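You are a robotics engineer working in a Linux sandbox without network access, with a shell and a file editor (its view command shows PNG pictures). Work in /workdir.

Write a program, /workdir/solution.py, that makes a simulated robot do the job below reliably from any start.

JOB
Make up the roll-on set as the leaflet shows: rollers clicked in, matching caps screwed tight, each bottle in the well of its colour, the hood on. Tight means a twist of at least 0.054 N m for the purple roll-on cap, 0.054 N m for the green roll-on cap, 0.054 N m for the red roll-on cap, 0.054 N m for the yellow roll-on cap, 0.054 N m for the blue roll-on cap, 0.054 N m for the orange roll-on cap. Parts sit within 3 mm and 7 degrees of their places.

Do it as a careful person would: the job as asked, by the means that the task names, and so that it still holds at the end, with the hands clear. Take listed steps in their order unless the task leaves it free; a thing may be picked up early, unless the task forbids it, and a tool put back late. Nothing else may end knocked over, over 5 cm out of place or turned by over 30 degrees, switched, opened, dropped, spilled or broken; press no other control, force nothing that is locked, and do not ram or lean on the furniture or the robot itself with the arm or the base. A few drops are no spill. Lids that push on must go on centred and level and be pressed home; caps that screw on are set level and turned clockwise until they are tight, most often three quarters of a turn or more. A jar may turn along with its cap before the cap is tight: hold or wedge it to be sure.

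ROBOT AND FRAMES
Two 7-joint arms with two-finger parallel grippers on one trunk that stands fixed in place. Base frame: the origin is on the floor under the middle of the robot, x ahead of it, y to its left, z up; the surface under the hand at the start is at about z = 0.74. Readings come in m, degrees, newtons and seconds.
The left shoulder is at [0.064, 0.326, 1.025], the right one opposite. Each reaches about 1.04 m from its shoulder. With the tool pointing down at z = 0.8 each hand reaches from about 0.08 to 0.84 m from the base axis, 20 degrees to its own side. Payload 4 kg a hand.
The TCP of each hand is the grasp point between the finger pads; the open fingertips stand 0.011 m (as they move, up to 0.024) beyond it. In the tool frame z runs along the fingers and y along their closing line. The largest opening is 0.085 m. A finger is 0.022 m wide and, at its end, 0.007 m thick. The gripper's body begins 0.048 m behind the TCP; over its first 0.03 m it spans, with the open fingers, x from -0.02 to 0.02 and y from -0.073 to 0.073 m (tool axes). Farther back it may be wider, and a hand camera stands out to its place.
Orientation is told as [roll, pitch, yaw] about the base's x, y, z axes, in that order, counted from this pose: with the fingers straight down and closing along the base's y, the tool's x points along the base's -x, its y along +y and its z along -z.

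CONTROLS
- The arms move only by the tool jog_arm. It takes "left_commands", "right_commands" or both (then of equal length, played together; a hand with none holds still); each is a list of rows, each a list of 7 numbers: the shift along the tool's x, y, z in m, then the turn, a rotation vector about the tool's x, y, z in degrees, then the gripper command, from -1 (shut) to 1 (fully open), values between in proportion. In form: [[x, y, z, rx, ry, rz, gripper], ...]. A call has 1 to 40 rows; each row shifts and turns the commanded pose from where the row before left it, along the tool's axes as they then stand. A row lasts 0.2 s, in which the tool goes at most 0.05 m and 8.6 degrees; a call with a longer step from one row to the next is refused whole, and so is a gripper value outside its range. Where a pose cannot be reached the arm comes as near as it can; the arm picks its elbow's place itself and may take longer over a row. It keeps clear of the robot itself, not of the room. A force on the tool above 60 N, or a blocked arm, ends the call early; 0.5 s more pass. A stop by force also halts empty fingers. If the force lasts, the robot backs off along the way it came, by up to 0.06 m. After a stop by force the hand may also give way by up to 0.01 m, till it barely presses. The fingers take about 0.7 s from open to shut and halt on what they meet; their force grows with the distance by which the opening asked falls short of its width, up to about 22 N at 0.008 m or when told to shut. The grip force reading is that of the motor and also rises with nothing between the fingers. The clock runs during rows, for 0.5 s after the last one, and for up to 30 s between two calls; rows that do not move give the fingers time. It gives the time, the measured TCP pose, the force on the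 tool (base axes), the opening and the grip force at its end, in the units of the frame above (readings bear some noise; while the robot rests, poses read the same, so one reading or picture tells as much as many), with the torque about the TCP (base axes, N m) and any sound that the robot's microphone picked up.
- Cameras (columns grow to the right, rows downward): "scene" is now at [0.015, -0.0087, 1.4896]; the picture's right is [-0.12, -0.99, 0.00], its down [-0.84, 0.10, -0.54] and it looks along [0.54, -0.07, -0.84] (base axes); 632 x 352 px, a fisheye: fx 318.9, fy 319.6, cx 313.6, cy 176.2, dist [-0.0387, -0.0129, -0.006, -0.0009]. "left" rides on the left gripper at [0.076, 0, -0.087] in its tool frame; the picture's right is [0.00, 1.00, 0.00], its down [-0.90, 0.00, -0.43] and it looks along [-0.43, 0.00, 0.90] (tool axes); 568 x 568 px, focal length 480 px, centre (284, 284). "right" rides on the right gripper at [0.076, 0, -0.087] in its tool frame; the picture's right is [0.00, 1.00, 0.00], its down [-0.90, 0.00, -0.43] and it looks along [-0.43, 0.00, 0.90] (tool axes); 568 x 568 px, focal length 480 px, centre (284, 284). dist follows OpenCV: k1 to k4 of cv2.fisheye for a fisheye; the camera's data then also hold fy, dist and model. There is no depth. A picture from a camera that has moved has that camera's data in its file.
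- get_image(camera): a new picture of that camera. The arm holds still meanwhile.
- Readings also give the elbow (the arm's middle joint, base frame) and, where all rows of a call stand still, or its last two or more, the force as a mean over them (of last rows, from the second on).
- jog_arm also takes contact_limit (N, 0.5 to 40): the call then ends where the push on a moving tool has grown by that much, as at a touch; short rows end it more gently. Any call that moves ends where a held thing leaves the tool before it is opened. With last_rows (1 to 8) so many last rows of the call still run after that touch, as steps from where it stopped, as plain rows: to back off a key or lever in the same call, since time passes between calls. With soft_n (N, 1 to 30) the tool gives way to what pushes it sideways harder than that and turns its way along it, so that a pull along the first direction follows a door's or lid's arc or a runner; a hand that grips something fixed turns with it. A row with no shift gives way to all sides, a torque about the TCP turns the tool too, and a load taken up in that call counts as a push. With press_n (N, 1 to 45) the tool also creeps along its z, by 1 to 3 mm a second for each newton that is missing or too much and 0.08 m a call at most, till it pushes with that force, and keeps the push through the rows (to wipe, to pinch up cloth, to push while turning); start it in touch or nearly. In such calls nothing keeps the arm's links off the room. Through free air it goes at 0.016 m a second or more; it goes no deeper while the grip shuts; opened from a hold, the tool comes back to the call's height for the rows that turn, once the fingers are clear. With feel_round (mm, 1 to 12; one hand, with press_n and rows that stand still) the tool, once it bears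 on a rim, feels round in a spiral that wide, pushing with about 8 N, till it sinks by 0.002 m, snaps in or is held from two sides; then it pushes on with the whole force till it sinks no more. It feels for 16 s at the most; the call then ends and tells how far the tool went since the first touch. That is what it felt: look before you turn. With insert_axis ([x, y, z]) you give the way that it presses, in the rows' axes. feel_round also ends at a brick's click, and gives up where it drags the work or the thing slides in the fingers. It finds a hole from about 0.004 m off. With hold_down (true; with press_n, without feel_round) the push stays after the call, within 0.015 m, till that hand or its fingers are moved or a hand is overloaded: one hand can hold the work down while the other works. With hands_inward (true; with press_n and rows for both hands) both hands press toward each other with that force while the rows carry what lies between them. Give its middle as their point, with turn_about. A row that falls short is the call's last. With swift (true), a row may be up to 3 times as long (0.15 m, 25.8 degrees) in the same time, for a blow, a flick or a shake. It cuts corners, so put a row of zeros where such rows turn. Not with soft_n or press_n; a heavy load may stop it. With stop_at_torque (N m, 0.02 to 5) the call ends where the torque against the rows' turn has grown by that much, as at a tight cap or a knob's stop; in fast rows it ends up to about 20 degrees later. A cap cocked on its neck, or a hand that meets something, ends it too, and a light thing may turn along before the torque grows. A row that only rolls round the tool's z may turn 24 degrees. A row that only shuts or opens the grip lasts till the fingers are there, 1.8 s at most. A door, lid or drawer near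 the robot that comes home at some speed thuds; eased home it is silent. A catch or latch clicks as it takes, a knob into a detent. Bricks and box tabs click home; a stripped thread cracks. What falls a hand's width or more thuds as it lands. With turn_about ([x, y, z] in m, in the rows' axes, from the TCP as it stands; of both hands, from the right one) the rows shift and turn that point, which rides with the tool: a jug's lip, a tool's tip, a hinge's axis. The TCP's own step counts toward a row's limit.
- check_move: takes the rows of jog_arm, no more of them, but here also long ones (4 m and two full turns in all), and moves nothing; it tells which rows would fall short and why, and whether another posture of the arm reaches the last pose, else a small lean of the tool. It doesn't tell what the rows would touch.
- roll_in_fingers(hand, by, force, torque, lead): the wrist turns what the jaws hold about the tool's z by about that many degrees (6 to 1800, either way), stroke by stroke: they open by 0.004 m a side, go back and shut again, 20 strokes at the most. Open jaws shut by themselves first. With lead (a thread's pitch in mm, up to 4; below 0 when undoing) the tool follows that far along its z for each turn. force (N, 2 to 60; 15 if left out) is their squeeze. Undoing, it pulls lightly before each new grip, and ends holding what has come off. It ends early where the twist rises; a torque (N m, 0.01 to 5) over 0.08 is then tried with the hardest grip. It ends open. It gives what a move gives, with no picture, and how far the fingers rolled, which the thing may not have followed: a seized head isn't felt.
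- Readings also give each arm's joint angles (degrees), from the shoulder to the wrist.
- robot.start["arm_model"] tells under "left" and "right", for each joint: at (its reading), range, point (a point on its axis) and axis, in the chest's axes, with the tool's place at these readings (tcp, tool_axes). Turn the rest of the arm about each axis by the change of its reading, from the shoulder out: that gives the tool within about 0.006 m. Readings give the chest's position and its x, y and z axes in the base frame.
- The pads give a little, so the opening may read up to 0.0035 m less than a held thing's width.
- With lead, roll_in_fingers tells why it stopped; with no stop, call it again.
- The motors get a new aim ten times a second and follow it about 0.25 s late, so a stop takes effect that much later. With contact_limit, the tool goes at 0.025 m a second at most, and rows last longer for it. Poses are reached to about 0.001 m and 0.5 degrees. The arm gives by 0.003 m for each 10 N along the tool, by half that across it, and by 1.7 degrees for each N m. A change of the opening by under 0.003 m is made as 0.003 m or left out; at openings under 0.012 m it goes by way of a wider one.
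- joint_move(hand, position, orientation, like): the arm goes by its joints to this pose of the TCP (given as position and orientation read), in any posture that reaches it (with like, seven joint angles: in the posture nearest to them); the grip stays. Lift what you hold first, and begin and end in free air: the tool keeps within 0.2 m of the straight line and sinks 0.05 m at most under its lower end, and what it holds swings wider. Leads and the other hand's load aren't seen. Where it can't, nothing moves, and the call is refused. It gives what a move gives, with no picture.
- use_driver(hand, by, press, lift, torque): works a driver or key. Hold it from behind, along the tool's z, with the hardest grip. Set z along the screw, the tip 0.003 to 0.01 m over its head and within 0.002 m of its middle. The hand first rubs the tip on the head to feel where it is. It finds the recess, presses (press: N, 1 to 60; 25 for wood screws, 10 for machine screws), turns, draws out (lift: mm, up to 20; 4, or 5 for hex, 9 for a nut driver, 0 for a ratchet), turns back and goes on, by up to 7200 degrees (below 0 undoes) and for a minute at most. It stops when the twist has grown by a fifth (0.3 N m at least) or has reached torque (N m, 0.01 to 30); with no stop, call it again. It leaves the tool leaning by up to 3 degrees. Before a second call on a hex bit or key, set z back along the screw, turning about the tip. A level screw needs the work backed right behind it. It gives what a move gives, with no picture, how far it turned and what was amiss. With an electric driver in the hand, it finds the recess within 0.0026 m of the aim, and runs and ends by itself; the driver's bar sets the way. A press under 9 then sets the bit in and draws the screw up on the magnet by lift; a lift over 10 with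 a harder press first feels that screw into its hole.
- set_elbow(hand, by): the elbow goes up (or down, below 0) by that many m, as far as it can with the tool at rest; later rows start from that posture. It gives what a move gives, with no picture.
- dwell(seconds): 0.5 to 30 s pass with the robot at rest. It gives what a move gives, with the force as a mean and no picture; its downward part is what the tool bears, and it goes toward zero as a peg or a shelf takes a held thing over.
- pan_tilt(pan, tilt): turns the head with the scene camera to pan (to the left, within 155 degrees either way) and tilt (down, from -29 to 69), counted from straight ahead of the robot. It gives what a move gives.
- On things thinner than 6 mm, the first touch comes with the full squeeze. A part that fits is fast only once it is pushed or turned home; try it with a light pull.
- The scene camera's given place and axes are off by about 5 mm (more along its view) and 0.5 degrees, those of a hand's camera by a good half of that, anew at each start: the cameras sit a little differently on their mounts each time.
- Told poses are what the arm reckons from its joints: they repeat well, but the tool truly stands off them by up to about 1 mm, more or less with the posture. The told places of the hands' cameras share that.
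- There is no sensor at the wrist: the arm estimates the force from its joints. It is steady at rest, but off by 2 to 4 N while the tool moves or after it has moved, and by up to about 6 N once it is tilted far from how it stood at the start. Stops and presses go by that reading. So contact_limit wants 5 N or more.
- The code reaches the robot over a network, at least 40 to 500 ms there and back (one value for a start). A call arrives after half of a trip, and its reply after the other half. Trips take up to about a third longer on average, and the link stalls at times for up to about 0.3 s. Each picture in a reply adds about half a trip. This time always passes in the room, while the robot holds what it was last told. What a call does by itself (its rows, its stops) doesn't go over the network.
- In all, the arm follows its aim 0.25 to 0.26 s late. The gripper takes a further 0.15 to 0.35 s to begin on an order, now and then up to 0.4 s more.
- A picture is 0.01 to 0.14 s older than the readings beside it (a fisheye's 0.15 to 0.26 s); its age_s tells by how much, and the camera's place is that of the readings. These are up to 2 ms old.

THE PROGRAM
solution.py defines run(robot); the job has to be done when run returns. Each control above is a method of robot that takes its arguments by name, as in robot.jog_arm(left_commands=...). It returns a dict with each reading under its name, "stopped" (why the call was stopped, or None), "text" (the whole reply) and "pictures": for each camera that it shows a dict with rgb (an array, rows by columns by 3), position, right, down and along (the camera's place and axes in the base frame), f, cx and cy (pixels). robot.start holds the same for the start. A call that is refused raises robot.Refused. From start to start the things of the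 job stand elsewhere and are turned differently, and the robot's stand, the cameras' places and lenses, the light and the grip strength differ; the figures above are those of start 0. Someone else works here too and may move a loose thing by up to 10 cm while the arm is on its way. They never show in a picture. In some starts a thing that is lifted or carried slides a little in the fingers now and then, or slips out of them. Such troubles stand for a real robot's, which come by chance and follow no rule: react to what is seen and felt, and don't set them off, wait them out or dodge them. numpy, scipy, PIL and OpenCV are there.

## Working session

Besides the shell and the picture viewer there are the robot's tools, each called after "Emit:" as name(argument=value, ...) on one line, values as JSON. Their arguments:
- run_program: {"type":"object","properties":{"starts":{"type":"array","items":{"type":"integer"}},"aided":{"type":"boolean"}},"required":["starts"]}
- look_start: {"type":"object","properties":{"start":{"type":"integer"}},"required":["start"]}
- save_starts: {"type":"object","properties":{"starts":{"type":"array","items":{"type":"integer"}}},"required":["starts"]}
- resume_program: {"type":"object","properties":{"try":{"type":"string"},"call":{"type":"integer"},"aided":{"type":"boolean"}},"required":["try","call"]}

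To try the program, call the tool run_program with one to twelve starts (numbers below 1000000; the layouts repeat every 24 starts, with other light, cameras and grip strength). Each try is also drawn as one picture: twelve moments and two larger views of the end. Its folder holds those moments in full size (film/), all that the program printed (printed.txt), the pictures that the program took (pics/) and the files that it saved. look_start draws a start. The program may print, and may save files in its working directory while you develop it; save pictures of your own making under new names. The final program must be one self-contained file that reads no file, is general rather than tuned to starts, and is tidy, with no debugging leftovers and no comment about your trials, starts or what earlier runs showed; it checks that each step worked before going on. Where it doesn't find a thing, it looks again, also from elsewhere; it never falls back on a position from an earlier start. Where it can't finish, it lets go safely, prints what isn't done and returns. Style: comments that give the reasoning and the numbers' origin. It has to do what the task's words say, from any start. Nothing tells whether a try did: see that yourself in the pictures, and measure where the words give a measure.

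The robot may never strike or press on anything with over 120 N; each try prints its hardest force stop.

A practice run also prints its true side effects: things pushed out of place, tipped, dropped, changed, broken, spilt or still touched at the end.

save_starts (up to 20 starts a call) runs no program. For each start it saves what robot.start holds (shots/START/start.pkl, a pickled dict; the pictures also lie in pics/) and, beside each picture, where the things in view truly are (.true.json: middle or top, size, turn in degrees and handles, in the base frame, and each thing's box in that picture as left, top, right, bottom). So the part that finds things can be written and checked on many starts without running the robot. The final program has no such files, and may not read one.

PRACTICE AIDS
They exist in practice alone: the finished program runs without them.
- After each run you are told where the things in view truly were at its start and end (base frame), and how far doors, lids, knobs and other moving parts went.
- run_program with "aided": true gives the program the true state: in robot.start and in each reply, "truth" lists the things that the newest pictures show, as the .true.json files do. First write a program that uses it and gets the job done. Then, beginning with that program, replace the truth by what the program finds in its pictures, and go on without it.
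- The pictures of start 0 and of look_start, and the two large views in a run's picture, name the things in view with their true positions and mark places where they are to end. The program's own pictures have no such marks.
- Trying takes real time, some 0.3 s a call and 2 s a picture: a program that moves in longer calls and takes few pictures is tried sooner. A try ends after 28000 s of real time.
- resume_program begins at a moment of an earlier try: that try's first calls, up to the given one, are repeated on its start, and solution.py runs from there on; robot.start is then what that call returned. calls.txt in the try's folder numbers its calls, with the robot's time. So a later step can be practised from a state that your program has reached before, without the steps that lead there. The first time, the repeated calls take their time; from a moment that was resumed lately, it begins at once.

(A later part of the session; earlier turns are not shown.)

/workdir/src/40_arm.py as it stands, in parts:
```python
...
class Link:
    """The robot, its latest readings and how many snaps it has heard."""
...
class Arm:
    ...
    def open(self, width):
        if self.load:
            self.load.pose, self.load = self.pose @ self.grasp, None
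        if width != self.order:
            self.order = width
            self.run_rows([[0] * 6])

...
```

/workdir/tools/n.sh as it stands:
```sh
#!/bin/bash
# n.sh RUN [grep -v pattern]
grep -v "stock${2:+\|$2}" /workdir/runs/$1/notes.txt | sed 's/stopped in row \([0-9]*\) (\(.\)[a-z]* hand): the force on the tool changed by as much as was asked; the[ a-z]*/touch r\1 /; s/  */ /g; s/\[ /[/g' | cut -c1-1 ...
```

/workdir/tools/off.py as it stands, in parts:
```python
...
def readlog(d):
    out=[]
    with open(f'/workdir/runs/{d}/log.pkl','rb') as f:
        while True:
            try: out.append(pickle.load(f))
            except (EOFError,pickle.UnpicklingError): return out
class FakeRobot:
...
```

Emit:
run_program(starts=[2,5,10,6,9,0], aided=true)

```text
start 2: the program ran to its end; ended at 2043 s after 1056 calls; force stops 0; side effects: none; picture: runs/020_start2/film.png
truly, at the start (base frame, m): dark wooden plinth middle [0.675, -0.04, 0.747], turned -90.0 degrees; bamboo well block middle [0.605, 0.019, 0.755], turned -91.0 degrees; purple lavender roll-on bottle middle [0.711, 0.113, 0.771], turned -72.0 degrees; green tea tree roll-on bottle middle [0.653, 0.236, 0.771], turned 44.0 degrees; red rosehip roll-on bottle middle [0.577, 0.257, 0.771], turned 70.0 degrees; yellow chamomile roll-on bottle middle [0.673, 0.309, 0.771], turned -148.0 degrees; blue juniper roll-on bottle middle [0.582, 0.367, 0.771], turned 161.0 degrees; orange neroli roll-on bottle middle [0.61, 0.19, 0.771], turned -41.0 degrees; clear display hood middle [0.765, -0.054, 0.794], turned -100.0 degrees; white roller insert middle [0.699, -0.39, 0.746], turned 61.0 degrees; white roller insert middle [0.789, -0.25, 0.746], turned -86.0 degrees; white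 roller insert middle [0.508, -0.098, 0.746], turned -56.0 degrees; white roller insert middle [0.541, -0.266, 0.746], turned 107.0 degrees; white roller insert middle [0.593, -0.134, 0.746], turned -42.0 degrees; white roller insert middle [0.531, -0.152, 0.746], turned 170.0 degrees; purple roll-on cap middle [0.583, -0.332, 0.75], turned 18.0 degrees
truly, at the end (base frame, m): dark wooden plinth middle [0.677, -0.041, 0.747], turned -90.0 degrees; bamboo well block middle [0.678, -0.041, 0.762], turned -90.0 degrees; purple lavender roll-on bottle middle [0.677, 0.047, 0.788], turned 18.0 degrees; green tea tree roll-on bottle middle [0.677, 0.012, 0.788], turned 134.0 degrees; red rosehip roll-on bottle middle [0.677, -0.023, 0.788], turned 160.0 degrees; yellow chamomile roll-on bottle middle [0.677, -0.058, 0.788], turned 153.0 degrees; blue juniper roll-on bottle middle [0.677, -0.093, 0.788], turned 101.0 degrees; orange neroli roll-on bottle middle [0.677, -0.128, 0.788], turned -146.0 degrees; clear display hood middle [0.765, -0.054, 0.794], turned -100.0 degrees; white roller insert middle [0.677, 0.047, 0.821], turned -166.0 degrees; white roller insert middle [0.72, -0.108, 0.747], turned 32.0 degrees; white roller insert middle [0.677, -0.023, 0.821], turned -178.0 degrees; white roller insert middle [0.677, -0.058, 0.821], turned -179.0 degrees; white roller insert middle [0.677, 0.012, 0.821], turned -160.0 degrees; purple roll-on cap middle [0.583, -0.332, 0.75], turned 18.0 degrees; green roll-on cap middle [0.438, 0.294, 0.75], turned 125.0 degrees
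joint_move was refused: it found no way there; nothing moved; looking again
joint_move was refused: it found no way there; nothing moved; looking again
joint_move was refused: it found no way there; nothing moved; looking again
joint_move was refused: it found no way there; nothing moved; looking again
the roller slipped out of the fingers; looking again
no hand can bring the roller to its place; looking again
no hand can bring the roller to its place; looking again
no hand can bring the roller to its place; looking again
no hand can bring the roller to its place; looking again
no hand can bring the roller to its place; looking again
not done: fit the orange roller
not done: press the orange roller
not done: fit the purple cap
not done: fit the green cap
not done: fit the red cap
not done: fit the yellow cap
not done: fit the blue cap
not done: fit the orange cap
not done: tighten the purple cap
not done: tighten the green cap
not done: tighten the red cap
not done: tighten the yellow cap
not done: tighten the blue cap
not done: tighten the orange cap
not done: fit the hood
calls 1056 t 2043.2

start 5: the program ran to its end; ended at 1260 s after 671 calls; force stops 0; side effects: none; picture: runs/020_start5/film.png
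truly, at the start (base frame, m): dark wooden plinth middle [0.629, 0.002, 0.747], turned -90.0 degrees; bamboo well block middle [0.426, 0.034, 0.755], turned 175.0 degrees; purple lavender roll-on bottle middle [0.57, 0.381, 0.771], turned 156.0 degrees; green tea tree roll-on bottle middle [0.497, 0.285, 0.771], turned 10.0 degrees; red rosehip roll-on bottle middle [0.6, 0.157, 0.771], turned 57.0 degrees; yellow chamomile roll-on bottle middle [0.65, 0.215, 0.771], turned -163.0 degrees; blue juniper roll-on bottle middle [0.412, 0.206, 0.771], turned 173.0 degrees; orange neroli roll-on bottle middle [0.622, 0.279, 0.771], turned 101.0 degrees; clear display hood middle [0.736, -0.02, 0.794], turned -81.0 degrees; white roller insert middle [0.685, -0.305, 0.746], turned 99.0 degrees; white roller insert middle [0.451, -0.134, 0.746], turned 149.0 degrees; white roller insert middle [0.543, -0.037, 0.746], turned -112.0 degrees; white roller insert middle [0.655, -0.342, 0.746], turned 54.0 degrees; white roller insert middle [0.697, -0.196, 0.746], turned 27.0 degrees; purple roll-on cap middle [0.535, -0.099, 0.75], turned -96.0 degrees; green roll-on cap middle [0.611, 0.405, 0.75], turned 89.0 degrees
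truly, at the end (base frame, m): dark wooden plinth middle [0.629, 0.001, 0.747], turned -90.0 degrees; bamboo well block middle [0.629, 0.001, 0.762], turned -90.0 degrees; purple lavender roll-on bottle middle [0.629, 0.088, 0.788], turned -173.0 degrees; green tea tree roll-on bottle middle [0.629, 0.053, 0.788], turned 110.0 degrees; red rosehip roll-on bottle middle [0.63, 0.018, 0.788], turned 147.0 degrees; yellow chamomile roll-on bottle middle [0.629, -0.017, 0.788], turned -73.0 degrees; blue juniper roll-on bottle middle [0.629, -0.052, 0.788], turned -78.0 degrees; orange neroli roll-on bottle middle [0.629, -0.087, 0.788], turned -169.0 degrees; clear display hood middle [0.736, -0.02, 0.794], turned -81.0 degrees; white roller insert middle [0.629, 0.088, 0.821], turned -178.0 degrees; purple roll-on cap middle [0.535, -0.099, 0.75], turned -96.0 degrees; green roll-on cap middle [0.611, 0.405, 0.75], turned 89.0 degrees; red roll-on cap middle [0.754, 0.204, 0.75], turned -13.0 degrees; yellow roll-on cap middle [0.485, -0.26, 0.75], turned -74.0 degrees; blue roll-on cap middle [0.542, -0.18, 0.75], turned -111.0 degrees; orange roll-on cap middle [0.654, 0.162, 0.75], turned 72.0 degrees
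the block does not go in; looking again
the block does not go in; looking again
no hand can bring the purple bottle to its place; looking again
no clear way for the left hand; looking again
no clear way for the left hand
no clear way for the left hand; looking again
no clear way for the left hand
no clear way for the left hand; looking again
no clear way for the left hand
no clear way for the left hand; looking again
no clear way for the left hand
no clear way for the left hand; looking again
no clear way for the left hand
no clear way for the left hand; looking again
no clear way for the left hand
no clear way for the left hand
not done: fit the green roller
not done: press the green roller
not done: fit the red roller
not done: press the red roller
not done: fit the yellow roller
not done: press the yellow roller
not done: fit the blue roller
not done: press the blue roller
not done: fit the orange roller
not done: press the orange roller
not done: fit the purple cap
not done: fit the green cap
not done: fit the red cap
not done: fit the yellow cap
not done: fit the blue cap
not done: fit the orange cap
not done: tighten the purple cap
not done: tighten the green cap
not done: tighten the red cap
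not done: tighten the yellow cap
not done: tighten the blue cap
not done: tighten the orange cap
not done: fit the hood
calls 671 t 1259.5

start 10: the program ran to its end; ended at 1928 s after 1094 calls; force stops 0; side effects: none; picture: runs/020_start10/film.png
truly, at the start (base frame, m): dark wooden plinth middle [0.625, -0.09, 0.747], turned -90.0 degrees; bamboo well block middle [0.525, -0.09, 0.755], turned -90.0 degrees; purple lavender roll-on bottle middle [0.764, 0.15, 0.771], turned 81.0 degrees; green tea tree roll-on bottle middle [0.387, 0.221, 0.771], turned -139.0 degrees; red rosehip roll-on bottle middle [0.599, 0.201, 0.771], turned 25.0 degrees; yellow chamomile roll-on bottle middle [0.379, 0.012, 0.771], turned -26.0 degrees; blue juniper roll-on bottle middle [0.684, -0.072, 0.771], turned -7.0 degrees; orange neroli roll-on bottle middle [0.454, -0.029, 0.771], turned 35.0 degrees; clear display hood middle [0.735, -0.09, 0.794], turned -90.0 degrees; white roller insert middle [0.571, -0.111, 0.746], turned 95.0 degrees; white roller insert middle [0.706, -0.262, 0.746], turned 65.0 degrees; white roller insert middle [0.403, -0.104, 0.746], turned -5.0 degrees; white roller insert middle [0.58, -0.243, 0.746], turned -141.0 degrees; white roller insert middle [0.669, -0.444, 0.746], turned 61.0 degrees; purple roll-on cap middle [0.447, -0.107, 0.75], turned -22.0 degrees; green roll-on cap middle [0.473, 0.026, 0.75], turned -89.0 degrees
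truly, at the end (base frame, m): dark wooden plinth middle [0.625, -0.09, 0.747], turned -90.0 degrees; bamboo well block middle [0.626, -0.09, 0.762], turned -90.0 degrees; purple lavender roll-on bottle middle [0.625, -0.003, 0.788], turned -85.0 degrees; green tea tree roll-on bottle middle [0.625, -0.037, 0.788], turned -49.0 degrees; red rosehip roll-on bottle middle [0.625, -0.073, 0.788], turned 115.0 degrees; yellow chamomile roll-on bottle middle [0.626, -0.108, 0.788], turned 73.0 degrees; blue juniper roll-on bottle middle [0.626, -0.143, 0.788], turned -87.0 degrees; orange neroli roll-on bottle middle [0.626, -0.178, 0.788], turned 125.0 degrees; clear display hood middle [0.735, -0.09, 0.794], turned -90.0 degrees; white roller insert middle [0.625, -0.037, 0.821], turned 166.0 degrees; white roller insert middle [0.625, -0.003, 0.821], turned -165.0 degrees; purple roll-on cap middle [0.447, -0.107, 0.75], turned -22.0 degrees; green roll-on cap middle [0.473, 0.026, 0.75], turned -89.0 degrees; red roll-on cap middle [0.713, 0.282, 0.75], turned -55.0 degrees; yellow roll-on cap middle [0.536, -0.241, 0.75], turned 83.0 degrees; blue roll-on cap middle [0.366, -0.183, 0.75], turned 106.0 degrees
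the block does not go in; looking again
joint_move was refused: it found no way there; nothing moved; looking again
joint_move was refused: it found no way there; nothing moved; looking again
the blue bottle is not where it was; looking again
joint_move was refused: it found no way there; nothing moved; looking again
no hand can bring the roller to its place; looking again
no clear way for the right hand
no clear way for the right hand; looking again
no hand can bring the roller to its place; looking again
no hand can bring the roller to its place; looking again
no hand can bring the roller to its place; looking again
no hand can bring the roller to its place; looking again
not done: fit the orange roller
not done: press the orange roller
not done: fit the purple cap
not done: fit the green cap
not done: fit the red cap
not done: fit the yellow cap
not done: fit the blue cap
not done: fit the orange cap
not done: tighten the purple cap
not done: tighten the green cap
not done: tighten the red cap
not done: tighten the yellow cap
not done: tighten the blue cap
not done: tighten the orange cap
not done: fit the hood
calls 1094 t 1928.4

start 6: the program ran to its end; ended at 784 s after 362 calls; force stops 0; side effects: none; picture: runs/020_start6/film.png
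truly, at the start (base frame, m): dark wooden plinth middle [0.734, -0.067, 0.747], turned -91.0 degrees; bamboo well block middle [0.539, -0.098, 0.755], turned -155.0 degrees; purple lavender roll-on bottle middle [0.846, 0.126, 0.771], turned -168.0 degrees; green tea tree roll-on bottle middle [0.606, 0.151, 0.771], turned 118.0 degrees; red rosehip roll-on bottle middle [0.56, 0.054, 0.771], turned 176.0 degrees; yellow chamomile roll-on bottle middle [0.641, 0.272, 0.771], turned -145.0 degrees; blue juniper roll-on bottle middle [0.5, 0.264, 0.771], turned -115.0 degrees; orange neroli roll-on bottle middle [0.616, -0.01, 0.771], turned -178.0 degrees; clear display hood middle [0.832, -0.12, 0.794], turned -88.0 degrees; white roller insert middle [0.646, -0.282, 0.747], turned 128.0 degrees; white roller insert middle [0.648, -0.342, 0.746], turned -122.0 degrees; white roller insert middle [0.524, -0.278, 0.746], turned 168.0 degrees; white roller insert middle [0.621, -0.442, 0.746], turned -50.0 degrees; white roller insert middle [0.627, -0.192, 0.746], turned -12.0 degrees; white roller insert middle [0.755, -0.223, 0.746], turned -14.0 degrees; purple roll-on cap middle [0.56, -0.326, 0.75], turned -134.0 degrees
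truly, at the end (base frame, m): dark wooden plinth middle [0.734, -0.067, 0.747], turned -91.0 degrees; bamboo well block middle [0.539, -0.098, 0.755], turned -155.0 degrees; purple lavender roll-on bottle middle [0.846, 0.126, 0.771], turned -168.0 degrees; green tea tree roll-on bottle middle [0.606, 0.151, 0.771], turned 118.0 degrees; red rosehip roll-on bottle middle [0.56, 0.054, 0.771], turned 176.0 degrees; yellow chamomile roll-on bottle middle [0.641, 0.272, 0.771], turned -145.0 degrees; blue juniper roll-on bottle middle [0.5, 0.264, 0.771], turned -115.0 degrees; orange neroli roll-on bottle middle [0.616, -0.01, 0.771], turned -178.0 degrees; clear display hood middle [0.832, -0.12, 0.794], turned -88.0 degrees; purple roll-on cap middle [0.56, -0.326, 0.75], turned -134.0 degrees; green roll-on cap middle [0.643, 0.032, 0.75], turned 102.0 degrees; red roll-on cap middle [0.721, 0.186, 0.75], turned -85.0 degrees; yellow roll-on cap middle [0.715, -0.217, 0.75], turned 124.0 degrees; blue roll-on cap middle [0.637, -0.386, 0.75], turned 172.0 degrees; orange roll-on cap middle [0.661, 0.107, 0.75], turned -55.0 degrees; white neck ring middle [0.645, -0.495, 0.756], turned -90.0 degrees
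no clear way for the right hand; looking again
no clear way for the right hand; looking again
no clear way for the right hand; looking again
joint_move was refused: it found no way there; nothing moved; looking again
joint_move was refused: it found no way there; nothing moved; looking again
no clear way for the right hand; looking again
not done: fit the block
not done: fit the purple bottle
not done: fit the green bottle
not done: fit the red bottle
not done: fit the yellow bottle
not done: fit the blue bottle
not done: fit the orange bottle
not done: fit the purple roller
not done: press the purple roller
not done: fit the green roller
not done: press the green roller
not done: fit the red roller
not done: press the red roller
not done: fit the yellow roller
not done: press the yellow roller
not done: fit the blue roller
not done: press the blue roller
not done: fit the orange roller
not done: press the orange roller
not done: fit the purple cap
not done: fit the green cap
not done: fit the red cap
not done: fit the yellow cap
not done: fit the blue cap
not done: fit the orange cap
not done: tighten the purple cap
not done: tighten the green cap
not done: tighten the red cap
not done: tighten the yellow cap
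not done: tighten the blue cap
not done: tighten the orange cap
not done: fit the hood
calls 362 t 783.9

start 9: the program ran to its end; ended at 1100 s after 585 calls; force stops 0; side effects: none; picture: runs/020_start9/film.png
truly, at the start (base frame, m): dark wooden plinth middle [0.626, -0.159, 0.747], turned -87.0 degrees; bamboo well block middle [0.475, 0.045, 0.755], turned 176.0 degrees; purple lavender roll-on bottle middle [0.726, -0.123, 0.771], turned 121.0 degrees; green tea tree roll-on bottle middle [0.743, 0.099, 0.771], turned 149.0 degrees; red rosehip roll-on bottle middle [0.644, 0.103, 0.771], turned -143.0 degrees; yellow chamomile roll-on bottle middle [0.533, -0.104, 0.771], turned -41.0 degrees; blue juniper roll-on bottle middle [0.689, 0.067, 0.771], turned 147.0 degrees; orange neroli roll-on bottle middle [0.746, -0.007, 0.771], turned -83.0 degrees; clear display hood middle [0.407, -0.252, 0.794], turned -87.0 degrees; white roller insert middle [0.753, -0.222, 0.746], turned 123.0 degrees; white roller insert middle [0.714, -0.065, 0.746], turned 123.0 degrees; white roller insert middle [0.751, -0.315, 0.746], turned -170.0 degrees; white roller insert middle [0.465, -0.021, 0.746], turned 124.0 degrees; white roller insert middle [0.709, -0.278, 0.746], turned 82.0 degrees; purple roll-on cap middle [0.696, -0.229, 0.75], turned 102.0 degrees; green roll-on cap middle [0.492, 0.156, 0.75], turned -81.0 degrees
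truly, at the end (base frame, m): dark wooden plinth middle [0.626, -0.159, 0.747], turned -87.0 degrees; bamboo well block middle [0.627, -0.159, 0.762], turned -87.0 degrees; purple lavender roll-on bottle middle [0.622, -0.072, 0.788], turned -146.0 degrees; green tea tree roll-on bottle middle [0.624, -0.107, 0.788], turned 105.0 degrees; red rosehip roll-on bottle middle [0.626, -0.142, 0.788], turned -120.0 degrees; yellow chamomile roll-on bottle middle [0.627, -0.177, 0.788], turned 52.0 degrees; blue juniper roll-on bottle middle [0.63, -0.212, 0.788], turned -109.0 degrees; orange neroli roll-on bottle middle [0.631, -0.248, 0.788], turned 35.0 degrees; clear display hood middle [0.407, -0.252, 0.794], turned -87.0 degrees; white roller insert middle [0.626, -0.142, 0.821], turned 180.0 degrees; white roller insert middle [0.714, -0.065, 0.746], turned 123.0 degrees; white roller insert middle [0.622, -0.072, 0.821], turned 176.0 degrees; white roller insert middle [0.733, -0.37, 0.746], turned 176.0 degrees; white roller insert middle [0.624, -0.107, 0.821], turned -162.0 degrees; green roll-on cap middle [0.492, 0.156, 0.75], turned -81.0 degrees; red roll-on cap middle [0.64, 0.021, 0.75], turned -26.0 degrees
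joint_move was refused: it found no way there; nothing moved; looking again
joint_move was refused: it found no way there; nothing moved; looking again
no clear way for the right hand; looking again
no clear way for the right hand
no clear way for the right hand; looking again
no clear way for the right hand
no clear way for the right hand; looking again
no clear way for the right hand
no clear way for the right hand; looking again
no clear way for the right hand
no clear way for the right hand; looking again
no clear way for the right hand
no clear way for the right hand; looking again
no clear way for the right hand
no clear way for the right hand
not done: fit the yellow roller
not done: press the yellow roller
not done: fit the blue roller
not done: press the blue roller
not done: fit the orange roller
not done: press the orange roller
not done: fit the purple cap
not done: fit the green cap
not done: fit the red cap
not done: fit the yellow cap
not done: fit the blue cap
not done: fit the orange cap
not done: tighten the purple cap
not done: tighten the green cap
not done: tighten the red cap
not done: tighten the yellow cap
not done: tighten the blue cap
not done: tighten the orange cap
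not done: fit the hood
calls 585 t 1100.1

start 0: the program ran to its end; ended at 784 s after 327 calls; force stops 0; side effects: none; picture: runs/020_start0/film.png
truly, at the start (base frame, m): dark wooden plinth middle [0.635, 0.033, 0.747], turned -80.0 degrees; bamboo well block middle [0.381, -0.014, 0.755], turned 92.0 degrees; purple lavender roll-on bottle middle [0.491, 0.045, 0.771], turned -160.0 degrees; green tea tree roll-on bottle middle [0.746, 0.183, 0.771], turned 131.0 degrees; red rosehip roll-on bottle middle [0.657, 0.281, 0.771], turned -136.0 degrees; yellow chamomile roll-on bottle middle [0.559, -0.008, 0.771], turned -81.0 degrees; blue juniper roll-on bottle middle [0.515, 0.149, 0.771], turned 110.0 degrees; orange neroli roll-on bottle middle [0.714, 0.243, 0.771], turned 38.0 degrees; clear display hood middle [0.748, 0.01, 0.794], turned -94.0 degrees; white roller insert middle [0.764, -0.155, 0.747], turned 47.0 degrees; white roller insert middle [0.674, -0.119, 0.746], turned -174.0 degrees; white roller insert middle [0.609, -0.114, 0.746], turned 29.0 degrees; white roller insert middle [0.39, -0.17, 0.746], turned 80.0 degrees; white roller insert middle [0.784, -0.239, 0.746], turned 87.0 degrees; white roller insert middle [0.493, 0.091, 0.747], turned -102.0 degrees; purple roll-on cap middle [0.457, -0.225, 0.75], turned 156.0 degrees
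truly, at the end (base frame, m): dark wooden plinth middle [0.635, 0.033, 0.747], turned -80.0 degrees; bamboo well block middle [0.381, -0.014, 0.755], turned 92.0 degrees; purple lavender roll-on bottle middle [0.491, 0.045, 0.771], turned -160.0 degrees; green tea tree roll-on bottle middle [0.746, 0.183, 0.771], turned 131.0 degrees; red rosehip roll-on bottle middle [0.657, 0.281, 0.771], turned -136.0 degrees; yellow chamomile roll-on bottle middle [0.559, -0.008, 0.771], turned -81.0 degrees; blue juniper roll-on bottle middle [0.515, 0.149, 0.771], turned 110.0 degrees; orange neroli roll-on bottle middle [0.714, 0.243, 0.771], turned 38.0 degrees; clear display hood middle [0.748, 0.01, 0.794], turned -94.0 degrees; white roller insert middle [0.764, -0.155, 0.747], turned 47.0 degrees; white roller insert middle [0.674, -0.119, 0.746], turned -174.0 degrees; purple roll-on cap middle [0.457, -0.225, 0.75], turned 156.0 degrees; green roll-on cap middle [0.627, 0.221, 0.75], turned -141.0 degrees; red roll-on cap middle [0.497, 0.312, 0.75], turned -44.0 degrees; yellow roll-on cap middle [0.497, -0.043, 0.75], turned 127.0 degrees; blue roll-on cap middle [0.365, -0.278, 0.75], turned -46.0 degrees
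no clear way for the right hand; looking again
no clear way for the right hand; looking again
no clear way for the right hand; looking again
no clear way for the right hand; looking again
no clear way for the right hand; looking again
no clear way for the right hand; looking again
not done: fit the block
not done: fit the purple bottle
not done: fit the green bottle
not done: fit the red bottle
not done: fit the yellow bottle
not done: fit the blue bottle
not done: fit the orange bottle
not done: fit the purple roller
not done: press the purple roller
not done: fit the green roller
not done: press the green roller
not done: fit the red roller
not done: press the red roller
not done: fit the yellow roller
not done: press the yellow roller
not done: fit the blue roller
not done: press the blue roller
not done: fit the orange roller
not done: press the orange roller
not done: fit the purple cap
not done: fit the green cap
not done: fit the red cap
not done: fit the yellow cap
not done: fit the blue cap
not done: fit the orange cap
not done: tighten the purple cap
not done: tighten the green cap
not done: tighten the red cap
not done: tighten the yellow cap
not done: tighten the blue cap
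not done: tighten the orange cap
not done: fit the hood
calls 327 t 784.0
```

```bash
cd /workdir; for r in 0 6 9 2 5 10; do echo "== $r"; tools/n.sh 020_start$r inhand | grep -B2 '!!' | grep -v '^--' | head -22 | cut -c1-120; done
```

```text
== 0
survey (call 0, t=0, real 0, cpu 2)
fit block None (call 75, t=205, real 367, cpu 97)
 !! [77] no clear way for the right hand
survey (call 77, t=246, real 384, cpu 97)
fit block None (call 123, t=307, real 480, cpu 134)
 !! [123] no clear way for the right hand
survey (call 125, t=343, real 496, cpu 134)
fit block None (call 178, t=432, real 617, cpu 173)
 !! [178] no clear way for the right hand
survey (call 180, t=470, real 632, cpu 173)
fit block None (call 226, t=533, real 728, cpu 217)
 !! [226] no clear way for the right hand
survey (call 229, t=574, real 747, cpu 217)
fit block None (call 275, t=637, real 846, cpu 263)
 !! [275] no clear way for the right hand
survey (call 277, t=674, real 861, cpu 264)
fit block None (call 325, t=745, real 996, cpu 312)
 !! [325] no clear way for the right hand
== 6
survey (call 0, t=0, real 0, cpu 2)
fit block None (call 77, t=184, real 349, cpu 95)
 !! [86] no clear way for the right hand
survey (call 91, t=250, real 382, cpu 95)
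fit block None (call 137, t=303, real 473, cpu 131)
 !! [140] no clear way for the right hand
survey (call 145, t=360, real 499, cpu 132)
fit block None (call 198, t=438, real 600, cpu 168)
 !! [202] no clear way for the right hand
survey (call 207, t=489, real 622, cpu 168)
fit block None (call 253, t=543, real 713, cpu 212)
 !! [254] joint_move was refused: it found no way there; nothing moved
survey (call 257, t=583, real 731, cpu 212)
fit block None (call 303, t=636, real 818, cpu 254)
 !! [304] joint_move was refused: it found no way there; nothing moved
survey (call 306, t=672, real 832, cpu 254)
fit block None (call 354, t=733, real 955, cpu 302)
 !! [357] no clear way for the right hand
== 9
survey (call 0, t=0, real 0, cpu 1)
 !! [51] joint_move was refused: it found no way there; nothing moved
survey (call 53, t=110, real 198, cpu 57)
 !! [100] joint_move was refused: it found no way there; nothing moved
put_aside hood (call 571, t=1071, real 1069, cpu 219)
 plan hood (0.407,-0.252) left (0, 0, 0) cost 0.0
 !! [571] no clear way for the right hand
 !! [573] no clear way for the right hand
survey (call 573, t=1081, real 1078, cpu 222)
 !! [573] no clear way for the right hand
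 !! [575] no clear way for the right hand
survey (call 575, t=1085, real 1080, cpu 222)
 !! [575] no clear way for the right hand
 !! [577] no clear way for the right hand
survey (call 577, t=1088, real 1082, cpu 223)
 !! [577] no clear way for the right hand
 !! [579] no clear way for the right hand
survey (call 579, t=1091, real 1083, cpu 223)
 !! [579] no clear way for the right hand
 !! [581] no clear way for the right hand
survey (call 581, t=1095, real 1085, cpu 223)
 !! [581] no clear way for the right hand
== 2
survey (call 0, t=0, real 0, cpu 1)
 !! [51] joint_move was refused: it found no way there; nothing moved
survey (call 53, t=120, real 213, cpu 56)
 !! [100] joint_move was refused: it found no way there; nothing moved
 plan roller (0.789,-0.251) right (0, -12, 0) cost 4.9
 locate [556] roller contrast 0.54 err [-1. -0.4 1.1] tilt 90
 !! [568] joint_move was refused: it found no way there; nothing moved
fit roller yellow (call 629, t=1221, real 1259, cpu 244)
 plan roller (0.790,-0.251) right (0, -12, 0) cost 5.5
 !! [631] joint_move was refused: it found no way there; nothing moved
 [799 jog_arm] touch r4 =0.8401 F=[-0.7, -2.0, 2.3] 
 [802 jog_arm] stopped in row 2 (right hand): the held thing left the tool; the commanded pose is now the z=0.8444 F=[-0
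 !! [802] the roller slipped out of the fingers
survey (call 810, t=1574, real 1523, cpu 280)
fit roller orange (call 859, t=1644, real 1589, cpu 300)
 !! [859] no hand can bring the roller to its place
survey (call 861, t=1674, real 1607, cpu 303)
fit roller orange (call 907, t=1734, real 1670, cpu 322)
 !! [907] no hand can bring the roller to its place
survey (call 910, t=1764, real 1686, cpu 324)
fit roller orange (call 956, t=1826, real 1749, cpu 344)
 !! [956] no hand can bring the roller to its place
== 5
 [144 jog_arm] touch r7 =0.7878 F=[-0.2, 0.2, 0.4] 
 [145 jog_arm] touch r5 =0.7878 F=[-0.3, 0.1, 0.7] 
 !! [147] the block does not go in
 [272 jog_arm] touch r7 =0.7878 F=[0.4, 0.7, 0.0] 
 [273 jog_arm] touch r4 =0.7878 F=[0.3, 0.9, 0.3] 
 !! [275] the block does not go in
 lowered [383] [0.6 -0.4 0.4]
fit bottle purple (call 385, t=780, real 847, cpu 185)
 !! [385] no hand can bring the purple bottle to its place
put_aside roller <<run_path>.Plan object at 0x7efecbf48980> (call 662, t=1238, real 1275, cpu 259)
 plan roller (0.696,-0.196) right (180, 12, 0) cost 0.0
 !! [662] no clear way for the left hand
 !! [664] no clear way for the left hand
survey (call 664, t=1245, real 1278, cpu 259)
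 !! [665] no clear way for the left hand
 !! [666] no clear way for the left hand
survey (call 666, t=1249, real 1280, cpu 259)
 !! [666] no clear way for the left hand
 !! [667] no clear way for the left hand
survey (call 667, t=1251, real 1281, cpu 259)
 !! [667] no clear way for the left hand
 !! [668] no clear way for the left hand
== 10
 [142 jog_arm] touch r7 =0.7885 F=[-2.8, -0.7, 0.9] 
 [143 jog_arm] touch r4 =0.7885 F=[-3.0, -1.0, 1.0] 
 !! [145] the block does not go in
survey (call 155, t=342, real 466, cpu 96)
fit block None (call 202, t=392, real 552, cpu 132)
 !! [203] joint_move was refused: it found no way there; nothing moved
fit bottle yellow (call 391, t=748, real 836, cpu 180)
 plan yellow bottle (0.378,0.012) right (0, 0, 0) cost 0.0
 !! [393] joint_move was refused: it found no way there; nothing moved
fit bottle blue (call 473, t=897, real 1018, cpu 224)
 plan blue bottle (0.683,-0.072) right (0, 0, 0) cost 0.0
 !! [480] the blue bottle is not where it was
fit bottle blue (call 529, t=967, real 1107, cpu 263)
 plan blue bottle (0.683,-0.071) right (180, 0, 0) cost 0.2
 !! [531] joint_move was refused: it found no way there; nothing moved
 [885 jog_arm] touch r16 ['heard: snap'] z=0.8416 F=[0.5, 2.5, -1.0] 
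fit roller orange (call 887, t=1559, real 1553, cpu 321)
 !! [887] no hand can bring the roller to its place
 !! [889] no clear way for the right hand
survey (call 889, t=1565, real 1560, cpu 324)
 !! [889] no clear way for the right hand
survey (call 897, t=1584, real 1570, cpu 324)
```

```bash
cd /workdir; cat > /tmp/r.py <<'E'
exec(open('/workdir/tools/off.py').read())
for d in sys.argv[1:]:
    L=readlog(d); link=Link(FakeRobot(L[0][2])); last=L[0][2]
    for i,(n,k,r) in enumerate(L):
        if isinstance(r,str):
            h=k['hand']; print(d,i,h,'from',last[h+'_position'],np.round(last[h+'_joint angles']),'to',np.round(k['position'],3),np.round(k['orientation']),np.round(k['like']), 'other',last[('left' if h=='right' else 'right')+'_position'])
        elif 'left_position' in r: last=r
E
python /tmp/r.py 020_start2 020_start6 020_start9 020_start10
```

```text
020_start2 51 right from [0.6891, -0.0493, 1.0091] [-127.  -49. -119.   62.  -40.   64.   -2.] to [0.606 0.006 0.858] [ 0. -0. 89.] [  32.   55.    0.   54.    0.   71. -123.] other [0.3302, 0.4702, 1.0406]
020_start2 100 right from [0.6631, -0.026, 1.0083] [-123.  -47. -120.   64.  -37.   62.   -6.] to [0.606 0.006 0.858] [ 0. -0. 89.] [  32.   55.    0.   54.    0.   71. -123.] other [0.3304, 0.4699, 1.0403]
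020_start2 568 right from [0.6801, -0.1382, 0.9105] [ 27.  34.   7. 108. -43. -11. -73.] to [ 0.583 -0.025  0.91 ] [  -0.   78. -180.] [ 50.  52.  -5. 120. -55. -76.   9.] other [0.3306, 0.4692, 1.04]
020_start2 631 right from [0.7097, -0.0221, 1.013] [-131.  -51. -124.   53.  -38.   67.   -8.] to [ 0.738 -0.155  0.946] [-5.  3. 94.] [  15.   59.   -4.   28.    8.   88. -103.] other [0.3299, 0.4702, 1.0399]
020_start6 254 right from [0.7088, -0.0233, 1.0078] [-130.  -52. -122.   54.  -39.   66.   -7.] to [ 0.603 -0.016  0.929] [ 16.  28. 153.] [ 38.  55. -19.  51.  45.  89. -87.] other [0.33, 0.4696, 1.0402]
020_start6 304 right from [0.6533, -0.0571, 1.0066] [-121.  -46. -115.   72.  -41.   60.    0.] to [ 0.497 -0.01   0.85 ] [ -0.  60. 115.] [  64.   68.   11.   56.   38.   94. -133.] other [0.3305, 0.4699, 1.0404]
020_start9 51 right from [0.6888, -0.0496, 1.0089] [-127.  -49. -119.   63.  -40.   63.   -2.] to [0.488 0.042 0.857] [  0.  -0. 176.] [ 41.  45.   0.  75.   0.  60. -45.] other [0.3301, 0.4706, 1.0402]
020_start9 100 right from [0.6628, -0.0264, 1.0089] [-123.  -47. -120.   65.  -37.   62.   -6.] to [0.488 0.045 0.857] [  0.  -0. 176.] [ 41.  45.   0.  75.   0.  60. -45.] other [0.3303, 0.4708, 1.0402]
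020_start10 203 right from [0.6625, -0.0262, 1.0126] [-123.  -47. -120.   64.  -36.   63.   -6.] to [ 0.575 -0.09   0.881] [ -0. -10. 180.] [ 23.  50.   0.  60.  -4.  79. -22.] other [0.3301, 0.4706, 1.0402]
020_start10 393 left from [0.6252, -0.0712, 0.8798] [  36.   64.    4.   30.   -3.   86. -124.] to [0.477 0.199 0.96 ] [   9.  -24. -113.] [-42.  36. -64. 101.   8.  55. -89.] other [0.3301, -0.47, 1.0398]
020_start10 531 right from [0.6532, -0.0565, 1.0122] [-122.  -45. -118.   71.  -38.   60.   -1.] to [ 0.683 -0.106  0.877] [ 0. -0. -0.] [ 17.  57.  -7.  45.   6.  78. 158.] other [0.3299, 0.4698, 1.0397]
```

```bash
cd /workdir; tools/n.sh 020_start5 touch | sed -n '2,32p'; echo; tools/n.sh 020_start10 touch | sed -n '2,10p;14,24p'; echo;  tools/n.sh 020_start2 | grep -B22 -m1 'slipped'; grep stock runs/020_start5/notes.txt | sed -n 4p;  grep stock runs/020_start10/notes.txt | tail -1
```

```text
fit block None (call 78, t=190, real 347, cpu 103)
 locate [86] block contrast 0.79 err [-0.4 0.1 0.5] yaw -0.3 tilt 0
 align [92] moved [-0.1 0.8] yaw 0.04 contrast 0.23 err [0.4 8.6 0. ] yaw 0.1 tilt 0
 plan block (0.426,0.034) left (0, 0, 0) cost 0.0
 locate [98] block contrast 0.66 err [-0.6 0.2 0.5] yaw -0.3 tilt 0
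 inhand [106] w=0.0382 c0 0.41 c 0.41 shift [1.2 0. -1.9] spin 2.0 | err [-0.5 -0.1 0.5] yaw -0.4 tilt 0
 inhand [116] w=0.0382 c0 0.49 c 0.50 shift [1.1 0. -1.7] spin 2.0 | err [0.2 -0.2 0. ] yaw -0.5 tilt 0
 [120 jog_arm] touch r8 =0.7878 F=[1.7, 0.7, 0.2] 
 [121 jog_arm] touch r4 =0.7878 F=[2.4, 0.8, 0.8] 
 [126 jog_arm] touch r6 =0.7876 F=[0.1, 0.8, 1.1] 
 [127 jog_arm] touch r5 =0.7876 F=[-1.1, 0.9, 0.5] 
 [132 jog_arm] touch r6 =0.7876 F=[-0.3, 0.1, 0.2] 
 [133 jog_arm] touch r4 =0.7876 F=[-0.3, 0.3, 1.0] 
 [138 jog_arm] touch r7 =0.7878 F=[1.1, -0.3, -0.8] 
 [139 jog_arm] touch r4 =0.7878 F=[1.4, -0.5, -1.1] 
 [144 jog_arm] touch r7 =0.7878 F=[-0.2, 0.2, 0.4] 
 [145 jog_arm] touch r5 =0.7878 F=[-0.3, 0.1, 0.7] 
 !! [147] the block does not go in
survey (call 157, t=360, real 471, cpu 105)
fit block None (call 204, t=412, real 552, cpu 140)
 locate [214] block contrast 0.74 err [-0.5 -0.2 0.5] yaw -0.1 tilt 0
 align [220] moved [-0.3 0.5] yaw -0.07 contrast 0.24 err [-0.3 7.5 0. ] yaw 0.1 tilt 0
 plan block (0.426,0.034) left (0, 0, 0) cost 0.7
 locate [226] block contrast 0.64 err [-0.8 -0.4 0.4] yaw 0.2 tilt 0
 inhand [234] w=0.0382 c0 0.41 c 0.41 shift [-0.7 -0. 0.8] spin -0.2 | err [-0.8 0.6 0.4] yaw 0.0 tilt 0
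 inhand [244] w=0.0382 c0 0.49 c 0.50 shift [1.4 0. -2.3] spin 2.0 | err [-0.6 -0.1 0.2] yaw 0.7 tilt 0
 [248 jog_arm] touch r7 =0.7874 F=[-0.2, -0.1, 0.9] 
 [249 jog_arm] touch r4 =0.7874 F=[-0.3, 0.5, 0.9] 
 [254 jog_arm] touch r7 =0.7874 F=[0.2, 0.1, 0.0] 
 [255 jog_arm] touch r5 =0.7874 F=[0.3, 0.3, 0.7] 
 [260 jog_arm] touch r7 =0.7875 F=[-0.5, 0.7, 1.0] 

fit block None (call 77, t=180, real 347, cpu 93)
 locate [85] block contrast 0.74 err [-0.6 -0. 0. ] yaw 0.1 tilt 0
 align [90] moved [0.6 -0.7] yaw 0.21 contrast 0.23 err [-0.5 -9.4 0. ] yaw 0.1 tilt 0
 plan block (0.524,-0.090) right (0, -10, 0) cost 1.0
 locate [96] block contrast 0.60 err [-0.6 -0.2 0.3] yaw 0.1 tilt 0
 inhand [104] w=0.0381 c0 0.36 c 0.41 shift [1.1 0. -1. ] spin -0.0 | err [-0.9 -0.3 0.2] yaw 0.4 tilt 0
 inhand [114] w=0.0381 c0 0.41 c 0.45 shift [1.3 0. -1.3] spin 0.2 | err [-0.7 -0.4 0.6] yaw 0.1 tilt 0
 [118 jog_arm] touch r6 =0.7887 F=[-2.1, -0.6, 0.9] 
 [119 jog_arm] touch r3 =0.7887 F=[-2.1, 0.0, 0.4] 
 [131 jog_arm] touch r4 =0.7915 F=[-1.0, 0.1, -1.1] 
 [136 jog_arm] touch r7 =0.7886 F=[-2.7, 0.3, -0.7] 
 [137 jog_arm] touch r4 =0.7886 F=[-2.9, 0.3, -0.6] 
 [142 jog_arm] touch r7 =0.7885 F=[-2.8, -0.7, 0.9] 
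 [143 jog_arm] touch r4 =0.7885 F=[-3.0, -1.0, 1.0] 
 !! [145] the block does not go in
survey (call 155, t=342, real 466, cpu 96)
fit block None (call 202, t=392, real 552, cpu 132)
 !! [203] joint_move was refused: it found no way there; nothing moved
survey (call 205, t=428, real 567, cpu 132)
fit block None (call 258, t=502, real 653, cpu 171)

 lowered [710] [0.9 0.1 1.6]
press roller yellow (call 712, t=1404, real 1401, cpu 276)
 [720 jog_arm] touch r18 ['heard: snap'] z=0.8417 F=[-2.3, -1.9, 4.3] 
fit roller blue (call 722, t=1420, real 1413, cpu 276)
 plan roller (0.541,-0.266) right (0, -12, 0) cost 0.1
 locate [731] roller contrast 0.54 err [0.3 -0.6 1. ] tilt 90
 inhand [739] w=0.0124 c0 0.12 c 0.14 shift [-1.6 -0. 1.1] spin 9.7 | err [0.4 -0.9 1. ] tilt 90
 align [747] moved [1.4 -0.8] yaw 0.00 contrast 0.66 err [0. -0.2 -0. ] tilt 0
 inhand [749] w=0.0124 c0 0.19 c 0.20 shift [-3.2 -0. 4.1] spin -6.1 | err [-0.7 -0.1 0.8] tilt 0
 [753 jog_arm] touch r8 =0.8352 F=[-1.6, -0.6, 2.7] 
 lowered [753] [0.5 0.3 1.8]
press roller blue (call 755, t=1477, real 1454, cpu 278)
 [763 jog_arm] touch r18 ['heard: snap'] z=0.8414 F=[-2.1, -1.7, 4.0] 
fit roller orange (call 765, t=1493, real 1466, cpu 278)
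 plan roller (0.790,-0.251) right (0, -12, 0) cost 4.2
 locate [773] roller contrast 0.55 err [-1.3 0.5 1.5] tilt 90
 inhand [781] w=0.0124 c0 0.01 c 0.12 shift [-1.4 -0. 2. ] spin 10.1 | err [-1.4 -0.8 1.5] tilt 90
 align [792] moved [-0.8 1.3] yaw 0.00 contrast 0.75 err [0.1 0.1 -0. ] tilt 0
 inhand [794] w=0.0124 c0 0.17 c 0.21 shift [-0.8 -0. 1.2] spin -7.2 | err [-1.5 0. 1.3] tilt 0
 [798 jog_arm] touch r5 =0.8401 F=[-1.3, -1.5, 4.1] 
 [799 jog_arm] touch r4 =0.8401 F=[-0.7, -2.0, 2.3] 
 [802 jog_arm] stopped in row 2 (right hand): the held thing left the tool; the commanded pose is now the z=0.8444 F=[-0.2, 0.1, 0.8] 
 !! [802] the roller slipped out of the fingers
  stock block(0.426,0.033), hood(0.736,-0.020), purple cap(0.535,-0.099L), green cap(0.611,0.406L), red cap(0.754,0.205L), yellow cap(0.485,-0.260L), blue cap(0.542,-0.181L), orange cap(0.654,0.162L), purple bottle(0.570,0.381), green bottle(0.497,0.285), red bottle(0.600,0.158), yellow bottle(0.650,0.216), blue bottle(0.413,0.207), orange bottle(0.622,0.279), roller(0.451,-0.135L), roller(0.654,-0.342L), roller(0.697,-0.196L), roller(0.543,-0.038L), roller(0.391,-0.125L), roller(0.685,-0.305L)
  stock hood(0.735,-0.089), purple cap(0.446,-0.107L), green cap(0.473,0.027L), red cap(0.713,0.285L), yellow cap(0.535,-0.241L), blue cap(0.365,-0.184L), orange cap(0.689,0.061L), roller(0.579,-0.243L)
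```

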